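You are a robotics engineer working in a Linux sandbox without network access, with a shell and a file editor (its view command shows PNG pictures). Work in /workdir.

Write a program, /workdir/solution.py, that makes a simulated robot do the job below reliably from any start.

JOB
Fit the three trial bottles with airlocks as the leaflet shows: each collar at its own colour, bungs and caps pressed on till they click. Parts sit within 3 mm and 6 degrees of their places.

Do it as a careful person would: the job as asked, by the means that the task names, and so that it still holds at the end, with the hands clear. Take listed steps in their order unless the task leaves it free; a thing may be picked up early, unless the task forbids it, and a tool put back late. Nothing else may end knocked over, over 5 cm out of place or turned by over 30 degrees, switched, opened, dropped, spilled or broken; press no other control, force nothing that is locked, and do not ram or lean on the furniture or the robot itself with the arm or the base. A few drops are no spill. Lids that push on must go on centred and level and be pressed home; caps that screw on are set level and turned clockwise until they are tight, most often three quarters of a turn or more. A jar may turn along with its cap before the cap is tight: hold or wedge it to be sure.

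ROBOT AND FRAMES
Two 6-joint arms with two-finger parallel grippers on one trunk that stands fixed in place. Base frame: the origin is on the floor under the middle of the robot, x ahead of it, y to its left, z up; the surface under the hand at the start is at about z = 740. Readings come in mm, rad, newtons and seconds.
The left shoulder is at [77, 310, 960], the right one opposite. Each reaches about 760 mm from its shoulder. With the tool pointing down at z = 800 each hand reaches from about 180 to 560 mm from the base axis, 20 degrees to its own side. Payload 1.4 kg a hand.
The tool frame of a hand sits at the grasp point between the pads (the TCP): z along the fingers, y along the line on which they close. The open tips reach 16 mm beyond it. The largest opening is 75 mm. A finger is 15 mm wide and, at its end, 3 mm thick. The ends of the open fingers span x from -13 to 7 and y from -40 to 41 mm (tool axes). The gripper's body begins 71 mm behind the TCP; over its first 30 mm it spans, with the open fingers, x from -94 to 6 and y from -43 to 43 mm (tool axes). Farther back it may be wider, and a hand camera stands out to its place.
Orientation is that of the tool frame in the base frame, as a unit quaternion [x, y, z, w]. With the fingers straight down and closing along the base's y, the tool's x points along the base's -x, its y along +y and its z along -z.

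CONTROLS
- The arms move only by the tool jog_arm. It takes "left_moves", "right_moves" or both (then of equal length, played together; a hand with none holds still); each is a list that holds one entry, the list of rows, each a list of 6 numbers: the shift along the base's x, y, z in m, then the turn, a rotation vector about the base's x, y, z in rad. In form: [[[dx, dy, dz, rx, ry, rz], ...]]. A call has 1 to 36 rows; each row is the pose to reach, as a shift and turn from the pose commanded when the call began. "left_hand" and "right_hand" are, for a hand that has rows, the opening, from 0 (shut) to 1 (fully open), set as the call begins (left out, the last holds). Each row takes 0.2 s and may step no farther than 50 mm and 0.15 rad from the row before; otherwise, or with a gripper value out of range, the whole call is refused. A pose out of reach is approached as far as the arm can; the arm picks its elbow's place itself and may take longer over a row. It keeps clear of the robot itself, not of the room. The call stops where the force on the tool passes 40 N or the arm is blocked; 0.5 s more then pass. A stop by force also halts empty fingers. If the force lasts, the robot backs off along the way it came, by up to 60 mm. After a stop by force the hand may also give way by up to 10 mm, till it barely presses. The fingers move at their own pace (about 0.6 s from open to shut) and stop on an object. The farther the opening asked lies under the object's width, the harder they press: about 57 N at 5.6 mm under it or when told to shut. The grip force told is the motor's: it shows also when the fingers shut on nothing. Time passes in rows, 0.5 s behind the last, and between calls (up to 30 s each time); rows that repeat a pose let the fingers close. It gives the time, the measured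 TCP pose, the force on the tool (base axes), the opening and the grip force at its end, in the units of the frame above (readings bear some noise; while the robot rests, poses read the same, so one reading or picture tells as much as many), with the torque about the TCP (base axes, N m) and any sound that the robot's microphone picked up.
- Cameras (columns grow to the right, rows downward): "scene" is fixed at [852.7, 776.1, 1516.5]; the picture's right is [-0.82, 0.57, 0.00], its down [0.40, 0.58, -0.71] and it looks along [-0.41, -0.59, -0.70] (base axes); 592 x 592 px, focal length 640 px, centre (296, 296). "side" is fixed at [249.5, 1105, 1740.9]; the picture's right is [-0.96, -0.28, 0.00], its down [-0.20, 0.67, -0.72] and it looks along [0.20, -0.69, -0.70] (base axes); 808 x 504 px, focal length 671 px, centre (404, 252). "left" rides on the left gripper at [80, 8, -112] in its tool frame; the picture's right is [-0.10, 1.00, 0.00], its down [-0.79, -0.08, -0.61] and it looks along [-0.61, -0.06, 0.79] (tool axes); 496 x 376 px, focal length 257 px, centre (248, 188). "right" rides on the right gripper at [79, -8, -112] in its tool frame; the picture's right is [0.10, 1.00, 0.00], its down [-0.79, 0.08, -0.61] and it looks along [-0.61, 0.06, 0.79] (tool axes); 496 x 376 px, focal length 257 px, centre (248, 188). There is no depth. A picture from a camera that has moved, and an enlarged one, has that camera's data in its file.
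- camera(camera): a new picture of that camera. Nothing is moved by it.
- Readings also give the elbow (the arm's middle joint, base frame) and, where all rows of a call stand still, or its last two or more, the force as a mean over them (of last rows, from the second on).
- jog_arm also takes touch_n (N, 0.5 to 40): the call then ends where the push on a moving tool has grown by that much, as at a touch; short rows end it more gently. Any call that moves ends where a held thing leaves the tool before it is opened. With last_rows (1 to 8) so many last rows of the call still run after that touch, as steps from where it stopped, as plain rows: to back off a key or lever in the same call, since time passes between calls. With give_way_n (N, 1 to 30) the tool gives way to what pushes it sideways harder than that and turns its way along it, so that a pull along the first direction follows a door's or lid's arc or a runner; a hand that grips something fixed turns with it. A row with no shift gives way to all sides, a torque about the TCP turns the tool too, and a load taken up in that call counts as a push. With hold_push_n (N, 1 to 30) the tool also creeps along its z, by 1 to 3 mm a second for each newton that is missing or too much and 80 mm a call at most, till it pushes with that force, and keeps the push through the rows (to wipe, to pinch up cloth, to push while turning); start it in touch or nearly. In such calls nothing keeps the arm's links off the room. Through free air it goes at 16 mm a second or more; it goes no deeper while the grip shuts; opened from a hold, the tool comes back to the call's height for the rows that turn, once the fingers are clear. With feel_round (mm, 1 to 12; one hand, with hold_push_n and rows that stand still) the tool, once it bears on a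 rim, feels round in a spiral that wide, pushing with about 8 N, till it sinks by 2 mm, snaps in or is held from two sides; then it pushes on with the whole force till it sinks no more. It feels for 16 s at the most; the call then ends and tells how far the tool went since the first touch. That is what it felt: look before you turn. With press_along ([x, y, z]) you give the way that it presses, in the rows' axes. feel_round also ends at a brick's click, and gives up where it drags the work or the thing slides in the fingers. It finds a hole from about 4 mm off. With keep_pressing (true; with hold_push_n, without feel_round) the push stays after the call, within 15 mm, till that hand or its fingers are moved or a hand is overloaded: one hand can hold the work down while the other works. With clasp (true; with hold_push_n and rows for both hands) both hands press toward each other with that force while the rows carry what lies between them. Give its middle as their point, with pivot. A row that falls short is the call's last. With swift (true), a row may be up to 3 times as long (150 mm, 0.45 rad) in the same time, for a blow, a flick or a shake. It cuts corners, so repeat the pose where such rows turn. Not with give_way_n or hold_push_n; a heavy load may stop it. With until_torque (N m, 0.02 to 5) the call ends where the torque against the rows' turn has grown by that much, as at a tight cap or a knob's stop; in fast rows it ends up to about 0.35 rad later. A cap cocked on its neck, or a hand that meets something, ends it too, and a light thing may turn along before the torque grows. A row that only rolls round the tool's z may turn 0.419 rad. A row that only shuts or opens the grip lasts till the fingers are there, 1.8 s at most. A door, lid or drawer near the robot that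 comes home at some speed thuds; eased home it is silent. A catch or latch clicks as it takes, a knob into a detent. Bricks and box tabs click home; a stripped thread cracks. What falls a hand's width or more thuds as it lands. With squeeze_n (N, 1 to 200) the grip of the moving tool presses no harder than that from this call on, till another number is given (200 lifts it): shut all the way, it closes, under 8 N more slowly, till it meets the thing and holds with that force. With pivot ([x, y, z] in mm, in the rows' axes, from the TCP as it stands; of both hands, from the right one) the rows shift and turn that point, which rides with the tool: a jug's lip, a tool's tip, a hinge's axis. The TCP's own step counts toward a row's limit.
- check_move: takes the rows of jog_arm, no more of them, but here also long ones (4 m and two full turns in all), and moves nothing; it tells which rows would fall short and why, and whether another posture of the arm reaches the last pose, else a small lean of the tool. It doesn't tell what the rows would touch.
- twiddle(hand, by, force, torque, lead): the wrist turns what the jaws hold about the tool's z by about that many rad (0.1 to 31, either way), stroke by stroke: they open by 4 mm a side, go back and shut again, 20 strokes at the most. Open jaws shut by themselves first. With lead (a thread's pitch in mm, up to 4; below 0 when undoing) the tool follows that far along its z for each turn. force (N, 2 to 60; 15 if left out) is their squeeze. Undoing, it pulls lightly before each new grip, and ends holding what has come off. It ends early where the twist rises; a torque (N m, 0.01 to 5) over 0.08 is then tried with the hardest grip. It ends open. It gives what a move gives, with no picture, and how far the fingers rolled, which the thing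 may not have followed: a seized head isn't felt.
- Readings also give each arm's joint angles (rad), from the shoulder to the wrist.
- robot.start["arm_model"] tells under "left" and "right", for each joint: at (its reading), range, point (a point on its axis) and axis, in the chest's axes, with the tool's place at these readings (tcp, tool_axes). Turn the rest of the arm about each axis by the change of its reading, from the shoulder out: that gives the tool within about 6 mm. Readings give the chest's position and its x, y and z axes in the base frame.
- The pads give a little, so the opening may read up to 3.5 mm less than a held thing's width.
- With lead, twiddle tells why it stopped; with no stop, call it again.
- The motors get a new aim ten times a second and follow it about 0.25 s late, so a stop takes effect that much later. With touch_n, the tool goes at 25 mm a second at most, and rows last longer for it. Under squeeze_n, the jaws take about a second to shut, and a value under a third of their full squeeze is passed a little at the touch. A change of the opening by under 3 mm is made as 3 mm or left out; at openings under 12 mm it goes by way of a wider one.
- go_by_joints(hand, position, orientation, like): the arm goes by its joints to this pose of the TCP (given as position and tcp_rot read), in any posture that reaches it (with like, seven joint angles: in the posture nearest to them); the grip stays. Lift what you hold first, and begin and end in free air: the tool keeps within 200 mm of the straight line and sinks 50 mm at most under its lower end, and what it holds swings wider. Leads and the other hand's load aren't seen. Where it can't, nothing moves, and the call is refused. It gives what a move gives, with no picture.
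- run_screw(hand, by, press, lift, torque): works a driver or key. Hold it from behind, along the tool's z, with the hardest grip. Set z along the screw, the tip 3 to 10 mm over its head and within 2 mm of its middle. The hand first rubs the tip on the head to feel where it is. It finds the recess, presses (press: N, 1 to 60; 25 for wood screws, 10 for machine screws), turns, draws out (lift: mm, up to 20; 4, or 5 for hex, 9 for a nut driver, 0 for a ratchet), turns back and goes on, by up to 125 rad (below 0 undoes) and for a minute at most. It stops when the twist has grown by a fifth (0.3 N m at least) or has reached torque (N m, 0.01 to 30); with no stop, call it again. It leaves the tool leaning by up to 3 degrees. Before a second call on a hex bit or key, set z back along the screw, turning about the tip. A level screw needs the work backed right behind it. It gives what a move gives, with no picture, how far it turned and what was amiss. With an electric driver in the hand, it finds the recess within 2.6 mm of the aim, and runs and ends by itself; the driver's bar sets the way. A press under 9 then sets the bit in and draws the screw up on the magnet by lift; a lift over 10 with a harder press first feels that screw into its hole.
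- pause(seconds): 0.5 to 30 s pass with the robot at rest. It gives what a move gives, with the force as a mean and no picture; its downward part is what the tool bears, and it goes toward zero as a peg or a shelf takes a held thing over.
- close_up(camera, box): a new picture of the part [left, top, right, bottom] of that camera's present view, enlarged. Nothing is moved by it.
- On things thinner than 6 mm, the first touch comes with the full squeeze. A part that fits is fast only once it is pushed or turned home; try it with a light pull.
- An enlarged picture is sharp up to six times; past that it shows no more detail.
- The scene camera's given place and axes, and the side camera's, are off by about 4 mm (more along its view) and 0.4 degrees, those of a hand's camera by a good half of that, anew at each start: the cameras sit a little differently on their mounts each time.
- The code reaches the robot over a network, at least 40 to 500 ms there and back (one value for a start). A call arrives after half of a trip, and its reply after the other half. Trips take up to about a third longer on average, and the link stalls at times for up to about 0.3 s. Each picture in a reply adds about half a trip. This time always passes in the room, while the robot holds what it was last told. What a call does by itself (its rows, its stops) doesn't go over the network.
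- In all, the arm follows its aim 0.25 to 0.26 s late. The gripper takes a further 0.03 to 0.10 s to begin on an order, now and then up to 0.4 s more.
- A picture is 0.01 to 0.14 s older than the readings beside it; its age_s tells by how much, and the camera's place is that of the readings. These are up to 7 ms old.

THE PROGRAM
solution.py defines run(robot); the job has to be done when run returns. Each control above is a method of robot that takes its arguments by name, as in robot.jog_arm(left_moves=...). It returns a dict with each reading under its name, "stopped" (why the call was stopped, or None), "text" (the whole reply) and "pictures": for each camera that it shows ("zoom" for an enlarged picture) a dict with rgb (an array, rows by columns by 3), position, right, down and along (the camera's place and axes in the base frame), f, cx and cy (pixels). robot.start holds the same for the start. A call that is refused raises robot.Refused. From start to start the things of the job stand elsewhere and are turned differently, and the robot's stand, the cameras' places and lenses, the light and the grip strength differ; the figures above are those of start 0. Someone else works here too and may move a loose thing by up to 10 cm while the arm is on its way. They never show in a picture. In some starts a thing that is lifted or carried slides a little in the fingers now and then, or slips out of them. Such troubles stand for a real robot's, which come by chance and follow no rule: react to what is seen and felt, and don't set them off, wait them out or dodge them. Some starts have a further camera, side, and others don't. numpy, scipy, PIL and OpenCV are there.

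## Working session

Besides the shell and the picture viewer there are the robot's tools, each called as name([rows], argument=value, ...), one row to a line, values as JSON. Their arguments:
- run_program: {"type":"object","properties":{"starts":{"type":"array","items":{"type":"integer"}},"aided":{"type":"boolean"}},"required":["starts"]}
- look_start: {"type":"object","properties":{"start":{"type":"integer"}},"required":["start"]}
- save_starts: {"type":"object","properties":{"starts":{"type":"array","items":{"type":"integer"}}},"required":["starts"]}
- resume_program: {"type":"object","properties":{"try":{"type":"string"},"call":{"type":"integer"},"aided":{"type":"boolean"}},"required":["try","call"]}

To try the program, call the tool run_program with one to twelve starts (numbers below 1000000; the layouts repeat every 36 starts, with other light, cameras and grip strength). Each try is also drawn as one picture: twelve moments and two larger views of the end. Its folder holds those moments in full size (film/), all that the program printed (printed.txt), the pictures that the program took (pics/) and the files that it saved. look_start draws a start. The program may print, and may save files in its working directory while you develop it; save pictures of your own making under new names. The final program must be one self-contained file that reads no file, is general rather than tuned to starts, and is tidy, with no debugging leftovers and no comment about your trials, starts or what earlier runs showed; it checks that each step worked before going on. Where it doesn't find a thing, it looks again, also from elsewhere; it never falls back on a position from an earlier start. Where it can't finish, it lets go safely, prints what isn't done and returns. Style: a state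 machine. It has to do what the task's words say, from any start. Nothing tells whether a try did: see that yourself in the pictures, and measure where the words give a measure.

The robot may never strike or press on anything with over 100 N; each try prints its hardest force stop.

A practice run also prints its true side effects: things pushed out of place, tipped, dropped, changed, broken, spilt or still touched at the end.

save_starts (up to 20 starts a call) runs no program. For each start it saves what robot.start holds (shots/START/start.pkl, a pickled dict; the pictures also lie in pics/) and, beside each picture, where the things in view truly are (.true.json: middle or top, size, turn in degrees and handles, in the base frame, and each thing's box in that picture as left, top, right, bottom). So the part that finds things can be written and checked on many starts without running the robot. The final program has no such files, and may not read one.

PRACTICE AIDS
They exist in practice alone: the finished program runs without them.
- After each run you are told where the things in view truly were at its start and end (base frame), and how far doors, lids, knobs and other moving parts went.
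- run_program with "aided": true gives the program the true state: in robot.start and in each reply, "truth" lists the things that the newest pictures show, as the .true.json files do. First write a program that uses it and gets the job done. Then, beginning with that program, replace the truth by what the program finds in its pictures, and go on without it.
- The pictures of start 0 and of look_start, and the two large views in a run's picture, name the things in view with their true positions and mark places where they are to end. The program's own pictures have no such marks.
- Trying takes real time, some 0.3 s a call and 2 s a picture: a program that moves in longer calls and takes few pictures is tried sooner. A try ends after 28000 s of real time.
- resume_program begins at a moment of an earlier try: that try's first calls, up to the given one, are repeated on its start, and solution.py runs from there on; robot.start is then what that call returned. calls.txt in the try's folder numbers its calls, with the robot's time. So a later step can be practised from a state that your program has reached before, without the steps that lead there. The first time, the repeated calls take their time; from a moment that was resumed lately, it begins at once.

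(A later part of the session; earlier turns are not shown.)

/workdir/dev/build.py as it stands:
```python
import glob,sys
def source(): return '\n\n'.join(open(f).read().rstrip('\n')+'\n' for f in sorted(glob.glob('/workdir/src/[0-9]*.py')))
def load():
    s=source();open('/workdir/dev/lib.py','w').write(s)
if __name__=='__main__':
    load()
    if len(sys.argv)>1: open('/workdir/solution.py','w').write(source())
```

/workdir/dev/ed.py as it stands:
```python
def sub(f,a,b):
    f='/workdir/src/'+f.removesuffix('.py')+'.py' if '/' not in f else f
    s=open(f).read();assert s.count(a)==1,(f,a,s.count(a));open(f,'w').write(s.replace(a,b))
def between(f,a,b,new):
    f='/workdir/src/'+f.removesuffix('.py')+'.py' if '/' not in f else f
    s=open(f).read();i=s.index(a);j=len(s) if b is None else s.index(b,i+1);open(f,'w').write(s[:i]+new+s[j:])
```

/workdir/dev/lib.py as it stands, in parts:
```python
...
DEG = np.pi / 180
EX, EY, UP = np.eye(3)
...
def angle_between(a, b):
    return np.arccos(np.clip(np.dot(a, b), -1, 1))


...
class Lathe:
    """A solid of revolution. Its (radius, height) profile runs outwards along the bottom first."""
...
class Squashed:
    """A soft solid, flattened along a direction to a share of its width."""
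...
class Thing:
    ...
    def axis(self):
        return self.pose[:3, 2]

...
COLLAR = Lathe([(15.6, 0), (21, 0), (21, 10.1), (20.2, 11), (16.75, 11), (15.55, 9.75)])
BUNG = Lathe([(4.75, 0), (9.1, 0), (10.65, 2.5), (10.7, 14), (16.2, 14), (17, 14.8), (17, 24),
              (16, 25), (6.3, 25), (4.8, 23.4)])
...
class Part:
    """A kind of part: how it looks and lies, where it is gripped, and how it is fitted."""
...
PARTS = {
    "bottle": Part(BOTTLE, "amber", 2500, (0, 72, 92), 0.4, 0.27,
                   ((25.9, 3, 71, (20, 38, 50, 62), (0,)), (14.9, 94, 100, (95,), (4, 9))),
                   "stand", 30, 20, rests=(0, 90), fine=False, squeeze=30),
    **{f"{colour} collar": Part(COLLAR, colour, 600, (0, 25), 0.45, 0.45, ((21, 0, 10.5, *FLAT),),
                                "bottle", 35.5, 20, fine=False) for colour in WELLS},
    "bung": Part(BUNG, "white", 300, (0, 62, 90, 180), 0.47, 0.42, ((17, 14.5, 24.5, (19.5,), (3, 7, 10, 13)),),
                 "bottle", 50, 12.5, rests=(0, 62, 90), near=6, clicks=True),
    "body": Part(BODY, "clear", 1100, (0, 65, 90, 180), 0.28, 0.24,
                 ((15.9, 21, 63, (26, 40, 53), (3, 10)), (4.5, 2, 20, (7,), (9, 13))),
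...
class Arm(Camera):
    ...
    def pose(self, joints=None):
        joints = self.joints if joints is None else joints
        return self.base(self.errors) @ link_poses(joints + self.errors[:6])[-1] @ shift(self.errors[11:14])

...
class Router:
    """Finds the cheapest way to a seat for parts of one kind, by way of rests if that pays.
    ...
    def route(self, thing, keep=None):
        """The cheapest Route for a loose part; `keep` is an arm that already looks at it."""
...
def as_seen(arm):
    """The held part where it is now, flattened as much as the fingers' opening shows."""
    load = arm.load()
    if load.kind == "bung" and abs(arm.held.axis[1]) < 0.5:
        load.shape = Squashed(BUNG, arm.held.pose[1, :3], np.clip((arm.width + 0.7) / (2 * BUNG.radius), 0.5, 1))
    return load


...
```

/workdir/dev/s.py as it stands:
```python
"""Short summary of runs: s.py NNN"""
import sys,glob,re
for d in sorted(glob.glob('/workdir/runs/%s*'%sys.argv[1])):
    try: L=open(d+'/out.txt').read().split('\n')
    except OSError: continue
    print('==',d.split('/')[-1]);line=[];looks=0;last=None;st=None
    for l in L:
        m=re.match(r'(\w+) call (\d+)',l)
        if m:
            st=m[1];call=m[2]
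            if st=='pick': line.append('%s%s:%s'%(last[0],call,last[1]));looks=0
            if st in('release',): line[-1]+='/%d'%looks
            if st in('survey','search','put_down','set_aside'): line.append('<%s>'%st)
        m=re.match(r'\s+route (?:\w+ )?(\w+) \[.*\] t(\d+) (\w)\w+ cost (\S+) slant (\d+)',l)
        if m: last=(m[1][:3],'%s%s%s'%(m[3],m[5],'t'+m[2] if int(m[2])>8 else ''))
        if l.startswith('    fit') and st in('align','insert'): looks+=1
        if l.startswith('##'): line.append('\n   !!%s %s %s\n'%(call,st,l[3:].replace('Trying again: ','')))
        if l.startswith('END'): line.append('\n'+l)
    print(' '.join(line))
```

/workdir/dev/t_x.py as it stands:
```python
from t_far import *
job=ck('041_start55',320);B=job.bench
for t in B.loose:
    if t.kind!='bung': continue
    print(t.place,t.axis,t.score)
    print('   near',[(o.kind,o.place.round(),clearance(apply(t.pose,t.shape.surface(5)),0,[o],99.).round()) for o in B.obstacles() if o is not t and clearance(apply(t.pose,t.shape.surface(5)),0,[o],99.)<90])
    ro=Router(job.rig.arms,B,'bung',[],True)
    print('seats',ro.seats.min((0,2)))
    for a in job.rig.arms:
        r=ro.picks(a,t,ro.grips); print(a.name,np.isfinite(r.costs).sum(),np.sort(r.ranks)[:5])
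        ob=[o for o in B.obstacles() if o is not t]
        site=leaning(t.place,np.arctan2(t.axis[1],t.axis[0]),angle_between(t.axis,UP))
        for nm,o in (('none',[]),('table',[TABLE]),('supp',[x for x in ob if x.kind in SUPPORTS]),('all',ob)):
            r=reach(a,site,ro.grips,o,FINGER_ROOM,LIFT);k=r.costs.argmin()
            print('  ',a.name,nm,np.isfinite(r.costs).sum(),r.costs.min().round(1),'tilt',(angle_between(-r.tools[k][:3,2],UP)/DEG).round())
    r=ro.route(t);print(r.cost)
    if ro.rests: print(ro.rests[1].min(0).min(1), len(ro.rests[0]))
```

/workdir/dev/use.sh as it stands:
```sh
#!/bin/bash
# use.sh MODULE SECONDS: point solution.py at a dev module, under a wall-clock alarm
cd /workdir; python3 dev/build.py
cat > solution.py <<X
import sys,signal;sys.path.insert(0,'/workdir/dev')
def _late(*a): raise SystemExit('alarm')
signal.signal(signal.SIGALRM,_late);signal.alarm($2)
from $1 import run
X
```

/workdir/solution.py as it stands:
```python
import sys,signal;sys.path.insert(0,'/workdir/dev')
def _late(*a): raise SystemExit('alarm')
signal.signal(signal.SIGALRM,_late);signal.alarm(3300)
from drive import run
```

```bash
cd /workdir/dev; cat > e.py <<'X'
from ed import *
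sub('20_shapes','''    "bung": Part(BUNG, "white", 300, (0, 62, 90, 180), 0.47, 0.42, ((17, 14.5, 24.5, (19.5,), (3, 7, 10, 13)),),
''','''    "bung": Part(BUNG, "white", 300, (0, 62, 90, 180), 0.47, 0.42,
                 ((17, 14.5, 24.5, (19.5,), (3, 7, 10, 13)), (10.7, 2.5, 14, (4, 7), (7, 10, 13))),
''')
sub('75_looking','''    if load.kind == "bung" and abs(arm.held.axis[1]) < 0.5:
        load.shape = Squashed(BUNG, arm.held.pose[1, :3], np.clip((arm.width + 0.7) / (2 * BUNG.radius), 0.5, 1))
''','''    if load.kind == "bung" and abs(arm.held.axis[1]) < 0.5:
        full = min(2 * band[0] for band in PARTS["bung"].bands if 2 * band[0] > min(arm.width - 1, BUNG.radius * 1.9))
        load.shape = Squashed(BUNG, arm.held.pose[1, :3], np.clip((arm.width + 0.7) / full, 0.5, 1))
''')
X
python3 e.py; python3 build.py; cat >> t_x.py <<'X'
    for th in (False,True):
        import time;t0=time.time()
        ro=Router(job.rig.arms,B,'bung',[],th);r=ro.route(t)
        print(th,len(ro.grips.costs),r.cost,r.width,angle_between(-r.tool[:3,2],UP)/DEG,r.job,None if r.rest is None else (r.rest[:3,3],angle_between(r.rest[:3,2],UP)/DEG),time.time()-t0)
X
python3 t_x.py; grep -h "gripper_width\|w=" /workdir/runs/041_start55/out.txt | head -5; sed -n 174,182p /workdir/runs/041_start55/out.txt
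```

```text
[350.3 558.6 753.1] [ 0.  0. -1.] 0.5569227872496065
   near [('table', array([600., 350., 720.]), np.float64(-0.0)), ('board', array([444., 367., 745.]), np.float64(35.0)), ('kit', array([277., 615., 765.]), np.float64(52.0)), ('kit', array([363., 615., 747.]), np.float64(12.0)), ('kit', array([463., 605., 790.]), np.float64(63.0)), ('kit', array([443., 860., 740.]), np.float64(84.0))]
seats [0.8 1.9]
left 39 [0.4 0.4 0.4 0.5 0.5]
   left none 102 0.4 tilt 18.0
   left table 42 0.4 tilt 18.0
   left supp 42 0.4 tilt 18.0
   left all 39 0.4 tilt 18.0
right 0 [inf inf inf inf inf]
   right none 0 inf tilt 178.0
   right table 0 inf tilt 178.0
   right supp 0 inf tilt 178.0
   right all 0 inf tilt 178.0
24.782557390590924
[10.6 10.7] 153
False 161 24.782557390590924 21.4 51.09217202218315 None (array([454.9, 320.5, 767. ]), np.float64(89.99999999999999)) 13.342850685119629
True 209 24.782557390590924 21.4 51.09217202218315 None (array([454.9, 320.5, 767. ]), np.float64(89.99999999999999)) 18.139239072799683
pick call 255 t=471 real=535 cpu=103
    jog 256 l [341.3 271.8 790. ] lag [-0.3 -1.3 -1.3] F [-0.7  0.9  2.9] w 44.5 0.1
    jog 257 l [340.7 272.7 771.8] lag [ 0.2 -1.8 -1.5] F [-0.2 -0.1  3.3] w 44.5 0.0
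    jog 258 l [339.3 273.3 771.6] lag [ 0.7 -0.6 -0.7] F [ 2.6 -1.1 -0.8] w 44.5 0.0
    jog 259 l [339.8 273.3 771.8] lag [ 0.2 -0.6 -0.9] F [-0.7  0.7  0.5] w 29.8 13.6
    jog 260 l [339.3 273.1 817. ] lag [0.7 0.3 1.9] F [ 1.  -0.5 -4.9] w 30.2 8.8
carry call 260 t=482 real=541 cpu=103
    regard 261 bung d [ 0.4 -0.1  0.2 -0.3  0.6  0. ]
watch call 263 t=488 real=546 cpu=103
```

```bash
cd /workdir/dev; cat > e.py <<'X'
from ed import *
sub('75_looking','''        full = min(2 * band[0] for band in PARTS["bung"].bands if 2 * band[0] > min(arm.width - 1, BUNG.radius * 1.9))
''','''        full = 2 * (BUNG.radius if arm.held_width > 2 * PLUG_RADIUS + 1 else PLUG_RADIUS)
''')
sub('20_shapes','''(10.7, 2.5, 14, (4, 7), (7, 10, 13))),''','''(PLUG_RADIUS, 2.5, 14, (4, 7), (7, 10, 13))),''')
sub('20_shapes','''BUNG = Lathe([(4.75, 0), (9.1, 0), (10.65, 2.5), (10.7, 14),''','''PLUG_RADIUS = 10.7
BUNG = Lathe([(4.75, 0), (9.1, 0), (10.65, 2.5), (PLUG_RADIUS, 14),''')
X
python3 e.py; ./use.sh drive 3300; cat drive.py | head -120
```

```text
"""Development driver: logs, overlays and checkpoints round the Job."""
import lib,pickle,time,os,sys,json,traceback
from lib import *
np.set_printoptions(precision=1,suppress=True,linewidth=200)
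U=np.array([1,1,1,57.3,57.3,57.3])
class Proxy:
    def __init__(s,robot): s.r=robot;s.start=robot.start;s.Refused=robot.Refused;s.n=0;s.last=None
    def __getattr__(s,k):
        if k.startswith('__'): raise AttributeError(k)
        def call(**kw): s.n+=1;s.last=getattr(s.r,k)(**kw);return s.last
        return call
def remake(picture,pose,doubt,screens,slack=None):
    v=View(picture,pose);v._slack=slack;v.doubt=doubt;v.screens=screens;return v
class Pk(pickle.Pickler):
    def reducer_override(s,o):
        if isinstance(o,View): return remake,(dict(rgb=o.rgb,f=o.focal,cx=o.centre[0],cy=o.centre[1]),o.pose,o.doubt,o.screens,getattr(o,'_slack',None))
        return NotImplemented
    def persistent_id(s,o):
        if isinstance(o,Proxy): return 'robot'
        if isinstance(o,type) and o.__name__=='Refused': return 'refused'
        if o is UNSURVEYED: return 'UNSURVEYED'
        if isinstance(o,(Lathe,Block)): return next((k for k,v in vars(lib).items() if v is o),None)
def unpickle(f,robot=None):
    class Up(pickle.Unpickler):
        def persistent_load(s,k): return robot if k=='robot' else getattr(robot,'Refused',KeyError) if k=='refused' else getattr(lib,k)
    return Up(open(f,'rb')).load()
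def slacked(v,u):
    if not isinstance(getattr(v,'_slack',None),tuple): return u
    m,sl=v._slack;o=u-v.project(m);return u+sl[:2]*v.scale(m)+sl[2]*o+sl[3]*o[::-1]*[-1,1]
def overlay(name,things,views,others=()):
    ims=[]
    for v in views:
        im=v.rgb.copy()
        for i,t in enumerate(things):
            for u in v.outline(t,t.shape.step*1.3,list(others)+[x for x in things if x is not t])[1]:
                u=slacked(v,u);cv2.circle(im,(int(u[0]),int(u[1])),1,[(0,255,0),(255,0,255),(0,255,255)][i%3],-1)
        ims.append(cv2.resize(im,None,fx=376/im.shape[0],fy=376/im.shape[0],interpolation=cv2.INTER_AREA))
    if ims: cv2.imwrite(name,np.hstack(ims)[...,::-1])
_ee=lib.edge_equations
def _ee2(thing,view,middle,slack,reach,others): view._slack=(middle,slack);return _ee(thing,view,middle,slack,reach,others)
lib.edge_equations=_ee2
def run(robot):
    out=open('out.txt','w');R=Proxy(robot);os.makedirs('ov',exist_ok=True);os.makedirs('ck',exist_ok=True)
    def P(*a): print(*a,file=out,flush=True)
    lib.print=lambda *a:(P('##',*a),print(*a))
    cfg=json.load(open('/workdir/tmp/cfg.json')) if os.path.exists('/workdir/tmp/cfg.json') else {}
    if robot.start['clock']>1:
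        job,name,R.n=unpickle(cfg['resume'],R);state=getattr(job,name);exec(cfg.get('patch',''))
    else: job=Job(R);state=job.calibrate
    cur=[''];JL=[]
    jog=Arm.jog
    def jog2(a,path,**kw):
        q0,a0=a.joints,a.aim
        try: return jog(a,path,**kw)
        finally:
            JL.append((R.n,cur[0],sys._getframe(1).f_code.co_name,a.name,q0,a0,np.array(path),a.joints))
            t=a.reply['text'];extra=[l for l in t.split('\n') if not l.startswith(('left_','right_','clock','chest','left joints','right joints','stops so far'))]
            if extra or cur[0] in cfg.get('verbose',[]):
                P('    jog',R.n,a.name[0],a.pose()[:3,3],'lag',twist_between(a.pose(),a.pose(path[-1]))[:3],'F',np.array(a.reply[a.name+'_force']),'w',a.width,a.reply[a.name+'_grip_force'],*extra)
    Arm.jog=jog2
    rg=lib.regard
    def rg2(a,view,others=(),margin=0):
        h=a.held;res=rg(a,view,others,margin)
        if cur[0]=='carry' or norm(twist_between(h.pose,a.held.pose)*U)>3: P('    regard',R.n,h.kind,'d',twist_between(h.pose,a.held.pose)*U)
        if cur[0]=='carry': overlay('ov/%04d_regard.jpg'%R.n,[lib.as_seen(a)],[view])
        return res
    lib.regard=rg2
    def true_near(kind,p):
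        T=[t for t in (R.last or {}).get('truth',[]) or [] if t['name'].endswith(kind)]
        if T:
            t=min(T,key=lambda t:norm(t['centre']-p))
            if norm(t['centre']-p)<35: return t
    def log_fit(things,F,views,others):
        nm='%04d_%s_%s'%(R.n,cur[0],F[0].thing.kind.split()[-1]);overlay('ov/%s.jpg'%nm,[f.thing for f in F],views,others)
        T=[true_near(f.thing.kind,f.thing.place) for f in F]
        Pk(open('ov/%s.pkl'%nm,'wb')).dump((things,F,views,others));pickle.dump(T,open('ov/%s.tru'%nm,'wb'))
        if len(F)==1: more=['d',twist_between(things[0].pose,F[0].thing.pose)*U]
        else:
            seat=job.bench.seat_on(F[1].thing.pose,job.job);rel=F[0].thing.place-seat[:3,3]
            more=['rel',rel,'%.1fdeg'%(angle_between(F[0].thing.axis,F[1].thing.axis)/DEG),'base',F[1].thing.place-job.bench.base(*job.job).place]
            if all(T): more+=['ERR',(F[0].thing.place-F[1].thing.place)-(np.array(T[0]['centre'])-T[1]['centre']),'tilt',T[0].get('tilt')]
        P('    fit',R.n,'v%d'%len(views),*['%s m%.2f/%d'%(f.thing.kind,merit(f),f.seen) for f in F],*more)
    fb=lib.fit_on_base
    def fb2(starts,prior,views):
        F=fb(starts,prior,views);log_fit(starts[0][:2],F,views,starts[0][2:]);return F
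    lib.fit_on_base=fb2
    lc=lib.look_closely
    def lc2(thing,views,others,level):
        f=lc(thing,views,others,level);log_fit([thing],[f],views,others);return f
    lib.look_closely=lc2
    st0=Job.step
    def step2(j,state):
        def guarded():
            try: return state()
            except (ValueError,cv2.error): P(traceback.format_exc());print(traceback.format_exc());raise
        return st0(j,guarded)
    Job.step=step2
    fp=lib.find_parts
    def fp2(w,V,known,b,hints=()):
        if len(V)>15 and not os.path.exists('data.pkl'):
            pickle.dump(([('scene' if v.size[0]==592 else 'hand',v.picture,v.pose,v.screens[4:]) for v in V],job.bench.stand.pose,{a.name:(a.errors,a.sightings,a.mount) for a in job.rig.arms},job.rig.scene.errors),open('data.pkl','wb'))
        r=fp(w,V,known,b,hints);P('    found',len(V),'; '.join('%s %s t%d %.2f'%(t.kind,t.place.round().astype(int),angle_between(t.axis,UP)/DEG,t.score) for t in r));return r
    lib.find_parts=fp2
    t0=time.time()
    while state is not None:
        cur[0]=state.__name__;n0=R.n
        if cur[0] in('choose','align','insert','recover','carry','press','check','survey'): Pk(open('ck/%04d_%s.pkl'%(R.n,cur[0]),'wb')).dump((job,cur[0],R.n))
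        P('%s call %d t=%.0f real=%.0f cpu=%.0f'%(cur[0],R.n,max(a.reply['clock'] for a in job.rig.arms),time.time()-t0,time.process_time()))
        state=job.step(state);r=job.route
        if cur[0] in('choose','approach') and r is not None and state is not None and state.__name__!='recover':
            P('    route %s %s t%d %s cost %.1f slant %d tilt %d back %d trim %s ->'%(r.thing.kind,r.thing.place,angle_between(r.thing.axis,UP)/DEG,r.arm.name,r.cost,angle_between(-r.tool[:3,2],r.thing.axis)/DEG,angle_between(-r.tool[:3,2],UP)/DEG,r.back,r.arm.trim),r.job or r.rest[:3,2:].T.ravel())
        if cfg.get('until') and len(job.bench.fitted)>=cfg['until'] and state is not None and state.__name__=='choose': state=job.finish
    pickle.dump(JL,open('jogs.pkl','wb'))
    P('END fitted',len(job.bench.fitted),'hitches',job.hitches,'real=%.0f cpu=%.0f'%(time.time()-t0,time.process_time()))
def zoom(things,v,others=(),half=42,k=5.,at=None,dots=True):
    at=things[0].place if at is None else at
    s=v.scale(at);c=slacked(v,v.project(at));up=unit(v.project(at+UP)-v.project(at));A=np.array([[-up[1],up[0]],-up])
    g=np.stack(np.meshgrid(*[np.arange(-half,half,1/k)]*2),-1);im=sample(v.rgb,c+s*g@A).copy()
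    for i,t in enumerate(things if dots else []):
        for u in v.outline(t,1.5,list(others)+[x for x in things if x is not t])[1]:
```

run_program(starts=[55,19], aided=true)

```text
start 55: the program ran to its end; ended at 1540 s after 805 calls; force stops 0; side effects: none; picture: runs/042_start55/film.png
truly, at the start (base frame, mm): trial bottle stand middle [415.0, 107.0, 755.0], turned 162.0 degrees; amber bottle middle [553.0, 435.0, 800.0], turned -81.0 degrees; red collar middle [424.0, 352.0, 755.0], turned -141.0 degrees; airlock body middle [636.0, -163.0, 756.0], turned 136.0 degrees; airlock bell middle [421.0, -68.0, 763.0], turned -117.0 degrees; amber bottle middle [503.0, 351.0, 800.0], turned -88.0 degrees; yellow collar middle [418.0, 268.0, 755.0], turned 38.0 degrees; airlock body middle [332.0, -100.0, 781.0], turned 120.0 degrees; airlock bell middle [577.0, -154.0, 753.0], turned 12.0 degrees; amber bottle middle [502.0, 273.0, 800.0], turned -100.0 degrees; green collar middle [410.0, 434.0, 755.0], turned 141.0 degrees; airlock body middle [572.0, -294.0, 756.0], turned -128.0 degrees; airlock bell middle [378.0, -139.0, 763.0], turned -4.0 degrees; bung middle [344.0, 559.0, 753.0], turned 74.0 degrees; airlock cap middle [258.0, -141.0, 745.0], turned 133.0 degrees; bung middle [247.0, 406.0, 752.0], turned -65.0 degrees
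truly, at the end (base frame, mm): trial bottle stand middle [415.0, 107.0, 755.0], turned 162.0 degrees; amber bottle middle [494.0, 79.0, 800.0], turned -131.0 degrees; red collar middle [494.0, 79.0, 835.0], turned -173.0 degrees; airlock body middle [413.0, 103.0, 872.0], turned -175.0 degrees; airlock bell middle [333.0, 129.0, 882.0], turned -105.0 degrees; amber bottle middle [335.0, 129.0, 800.0], turned -137.0 degrees; yellow collar middle [413.0, 103.0, 835.0], turned 111.0 degrees; airlock body middle [334.0, 129.0, 872.0], turned 147.0 degrees; airlock bell middle [494.0, 78.0, 882.0], turned 50.0 degrees; amber bottle middle [413.0, 103.0, 800.0], turned -135.0 degrees; green collar middle [335.0, 128.0, 835.0], turned 123.0 degrees; airlock body middle [493.0, 78.0, 872.0], turned -123.0 degrees; airlock bell middle [414.0, 103.0, 882.0], turned 6.0 degrees; bung middle [494.0, 79.0, 850.0], turned 50.0 degrees; airlock cap middle [334.0, 129.0, 901.0], turned -124.0 degrees; bung middle [413.0, 103.0, 850.0], turned -172.0 degrees

start 19: the program ran to its end; ended at 1414 s after 762 calls; force stops 0; side effects: none; picture: runs/042_start19/film.png
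truly, at the start (base frame, mm): trial bottle stand middle [415.0, 107.0, 755.0], turned 162.0 degrees; amber bottle middle [553.0, 435.0, 800.0], turned -81.0 degrees; red collar middle [424.0, 352.0, 755.0], turned -141.0 degrees; airlock body middle [636.0, -163.0, 756.0], turned 136.0 degrees; airlock bell middle [421.0, -68.0, 763.0], turned -117.0 degrees; amber bottle middle [503.0, 351.0, 800.0], turned -88.0 degrees; yellow collar middle [418.0, 268.0, 755.0], turned 38.0 degrees; airlock body middle [332.0, -100.0, 781.0], turned 120.0 degrees; airlock bell middle [577.0, -154.0, 753.0], turned 12.0 degrees; amber bottle middle [502.0, 273.0, 800.0], turned -100.0 degrees; green collar middle [410.0, 434.0, 755.0], turned 141.0 degrees; airlock body middle [572.0, -294.0, 756.0], turned -128.0 degrees; airlock bell middle [378.0, -139.0, 763.0], turned -4.0 degrees; bung middle [344.0, 559.0, 753.0], turned 74.0 degrees; airlock cap middle [258.0, -141.0, 745.0], turned 133.0 degrees; bung middle [247.0, 406.0, 752.0], turned -65.0 degrees
truly, at the end (base frame, mm): trial bottle stand middle [415.0, 107.0, 755.0], turned 162.0 degrees; amber bottle middle [495.0, 77.0, 800.0], turned -130.0 degrees; red collar middle [494.0, 78.0, 835.0], turned 171.0 degrees; airlock body middle [415.0, 103.0, 872.0], turned 177.0 degrees; airlock bell middle [336.0, 129.0, 882.0], turned -105.0 degrees; amber bottle middle [335.0, 130.0, 800.0], turned -136.0 degrees; yellow collar middle [416.0, 104.0, 835.0], turned 82.0 degrees; airlock body middle [335.0, 129.0, 872.0], turned 149.0 degrees; airlock bell middle [495.0, 76.0, 882.0], turned 55.0 degrees; amber bottle middle [415.0, 103.0, 800.0], turned -134.0 degrees; green collar middle [336.0, 129.0, 835.0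], turned 94.0 degrees; airlock body middle [495.0, 77.0, 872.0], turned -143.0 degrees; airlock bell middle [415.0, 103.0, 882.0], turned 7.0 degrees; bung middle [495.0, 77.0, 850.0], turned 3.0 degrees; airlock cap middle [415.0, 103.0, 901.0], turned -109.0 degrees; bung middle [415.0, 103.0, 850.0], turned -173.0 degrees
```

```bash
cd /workdir/dev; python3 s.py 042; cat ../runs/042_start55/printed.txt ../runs/042_start19/printed.txt; grep -n "route bung\|regard.*bung\|fit.*bung" ../runs/042_start55/out.txt | tail -32
```

```text
== 042_start19
<survey> bot78:l11/4 bot107:l11/4 bot135:l23/4 col162:l0/4 col190:l0/4 col215:l23/5 bun246:l0/3 bun281:l11/4 bun326:l147t179 <put_down> bun348:l78t90/3 bod384:l11/4 bod416:r90t89 <put_down> bod435:r65t89/4 bod470:r118t89 <put_down> bod488:r78t90/4 bel525:l23/3 bel556:l23/3 bel587:r45/5 cap628:r23/6 cap683:l24/3 cap722:l45t16/4 
END fitted 18 hitches 0 real=1445 cpu=299
== 042_start55
<survey> bot81:l11/4 bot110:l11/4 bot139:l23/5 col172:l0/5 col202:l0/4 col230:l23/4 bun260:l0/3 bun295:l11/3 bun333:l148t178 <put_down> bun351:l65t90/3 bod391:l11/4 bod420:r90t89 <put_down> bod439:r65t89/4 bod475:r118t89 <put_down> bod493:r78t90/5 bel532:l23/8 bel590:l23/5 bel631:r45/3 cap667:l23/5 cap714:l44t15/4 cap763:l35/5 
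END fitted 18 hitches 0 real=1590 cpu=315
226:    fit 308 v3 bung m0.53/729 bottle m0.52/1913 rel [-4.   0.1 28.1] 0.5deg base [-1.6 -1.   1.7] ERR [-0.2 -0.1 -0.9] tilt 0
227:    fit 311 v2 bung m0.50/544 bottle m0.55/1211 rel [ 0.1 -0.7 18.8] 0.7deg base [1.1 0.1 0. ] ERR [-1.7  0.4 -0.2] tilt 0
230:    fit 314 v2 bung m0.52/442 bottle m0.54/1067 rel [-0.9 -0.4  4.4] 1.3deg base [0.8 0.3 0.1] ERR [-1.5  1.2 -0.6] tilt 0
239:    fit 322 v2 bung m0.69/686 bottle m0.55/1028 rel [-0.5 -0.1  0.8] 0.8deg base [ 0.9 -0.2 -0.4] ERR [-0.   0.3 -0.2] tilt 0
249:    route bung [349.6 557.6 753. ] t178 left cost 28.6 slant 148 tilt 33 back 52 trim [0. 0. 0.] -> [  0.7   0.7   0.  395.3 395.4 767. ]
251:    fit 333 v2 bung m0.70/675 d [-1.   1.7  2.2 -0.7  0.8  8.9]
252:    route bung [349.6 557.6 752.9] t178 left cost 29.5 slant 148 tilt 33 back 52 trim [ 1.  -1.7 -2.3] -> [  0.7   0.7   0.  395.3 395.4 767. ]
261:    regard 340 bung d [ 1.3 -1.  -1.1  0.3 -0.7  0.3]
264:    route bung [395.3 395.4 766.5] t89 left cost 10.3 slant 65 tilt 28 back 57 trim [0. 0. 0.] -> ('bung', 'red')
266:    fit 351 v2 bung m0.58/742 d [-3.1  5.5  2.   4.2  4.6  0.2]
267:    route bung [395.3 395.4 766.7] t90 left cost 11.4 slant 65 tilt 29 back 57 trim [ 3.1 -5.5 -1.8] -> ('bung', 'red')
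277:    regard 359 bung d [-0.7  0.3  1.2  0.1 -3.5 -0.2]
280:    fit 365 v3 bung m0.62/895 bottle m0.54/1877 rel [ 0.5  1.5 29.5] 3.8deg base [ 0.6 -1.9  2.1] ERR [-0.5  0.7 -0.5] tilt 4
281:    fit 369 v3 bung m0.59/897 bottle m0.54/1822 rel [ 0.8 -0.9 18.6] 0.2deg base [ 0.1 -0.1  0.2] ERR [-0.3  0.3 -0.4] tilt 0
284:    fit 373 v3 bung m0.62/680 bottle m0.51/1595 rel [ 0.3 -1.   3.5] 1.0deg base [-0.1  2.5  0.1] ERR [-0.5 -0.  -0.5] tilt 0
293:    fit 381 v2 bung m0.69/680 bottle m0.58/1061 rel [ 0.  -0.2  0.9] 0.4deg base [-0.3  0.9 -1. ] ERR [-1.1  1.  -0.1] tilt 0
316:    fit 402 v2 body m0.29/1127 bung m0.54/1620 rel [-4.4  3.3 43.3] 0.3deg base [0.3 0.  1.7]
317:    fit 405 v2 body m0.32/1098 bung m0.51/1592 rel [ 0.2  0.5 29.5] 0.8deg base [-0.3  0.3  0.4]
320:    fit 408 v2 body m0.31/1032 bung m0.49/1487 rel [ 0.7  0.2 13.5] 0.5deg base [0.5 0.2 0.1]
322:    fit 411 v2 body m0.34/957 bung m0.49/1409 rel [-0.1  0.9  1.5] 2.0deg base [-0.1 -0.6 -0.2]
328:    fit 416 v2 body m0.38/1082 bung m0.51/1418 rel [-0.1  0.2 -0.3] 0.7deg base [ 0.7 -0.4  1.5]
361:    fit 452 v3 body m0.41/1544 bung m0.57/1976 rel [-3.1  0.2 40.2] 0.2deg base [2.7 0.4 1.1] ERR [-0.3  0.1  1.5] tilt 0
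362:    fit 456 v3 body m0.43/1521 bung m0.57/2180 rel [-0.8 -0.8 28.3] 0.5deg base [ 0.6 -0.1 -0.3] ERR [0.1 0.  1.6] tilt 1
365:    fit 460 v3 body m0.42/1397 bung m0.56/2310 rel [ 0.1  0.  12.1] 0.7deg base [0.1 0.8 0. ] ERR [-0.   0.9  0.4] tilt 1
367:    fit 464 v3 body m0.40/1328 bung m0.44/2287 rel [-0.2 -0.4  1.4] 0.3deg base [0.3 0.8 0. ] ERR [0.7 0.4 0.7] tilt 1
373:    fit 470 v3 body m0.45/1757 bung m0.43/2247 rel [-0.5 -0.3  0.4] 0.7deg base [1.2 1.  1.4] ERR [-0.7 -0.4  0.7] tilt 0
404:    fit 505 v3 body m0.43/1486 bung m0.44/2107 rel [-1.9 -1.5 40.6] 1.0deg base [ 1. -0.  0.] ERR [-0.  -0.7  1.9] tilt 1
405:    fit 509 v3 body m0.42/1496 bung m0.45/2297 rel [-0.4  1.4 29.2] 1.1deg base [ 1.1 -0.7  0. ] ERR [-0.7 -0.9  1.5] tilt 1
406:    fit 513 v3 body m0.43/1472 bung m0.45/2296 rel [-0.8 -0.1 28.2] 0.6deg base [-0.4  0.3  0.2] ERR [-1.  -0.4  1.5] tilt 1
409:    fit 517 v3 body m0.42/1391 bung m0.44/2242 rel [-0.9 -0.3 12.9] 0.8deg base [0.6 0.3 0.4] ERR [-0.9 -0.4  0.2] tilt 0
411:    fit 521 v3 body m0.44/1149 bung m0.39/2140 rel [1.1 0.9 1.6] 0.8deg base [-1.6 -1.1  0.3] ERR [ 0.9  0.8 -0.1] tilt 1
417:    fit 527 v3 body m0.40/1531 bung m0.33/2153 rel [ 0.4  1.  -0. ] 1.0deg base [-0.8 -2.  -0.2] ERR [0.4 1.1 0.3] tilt 0
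```

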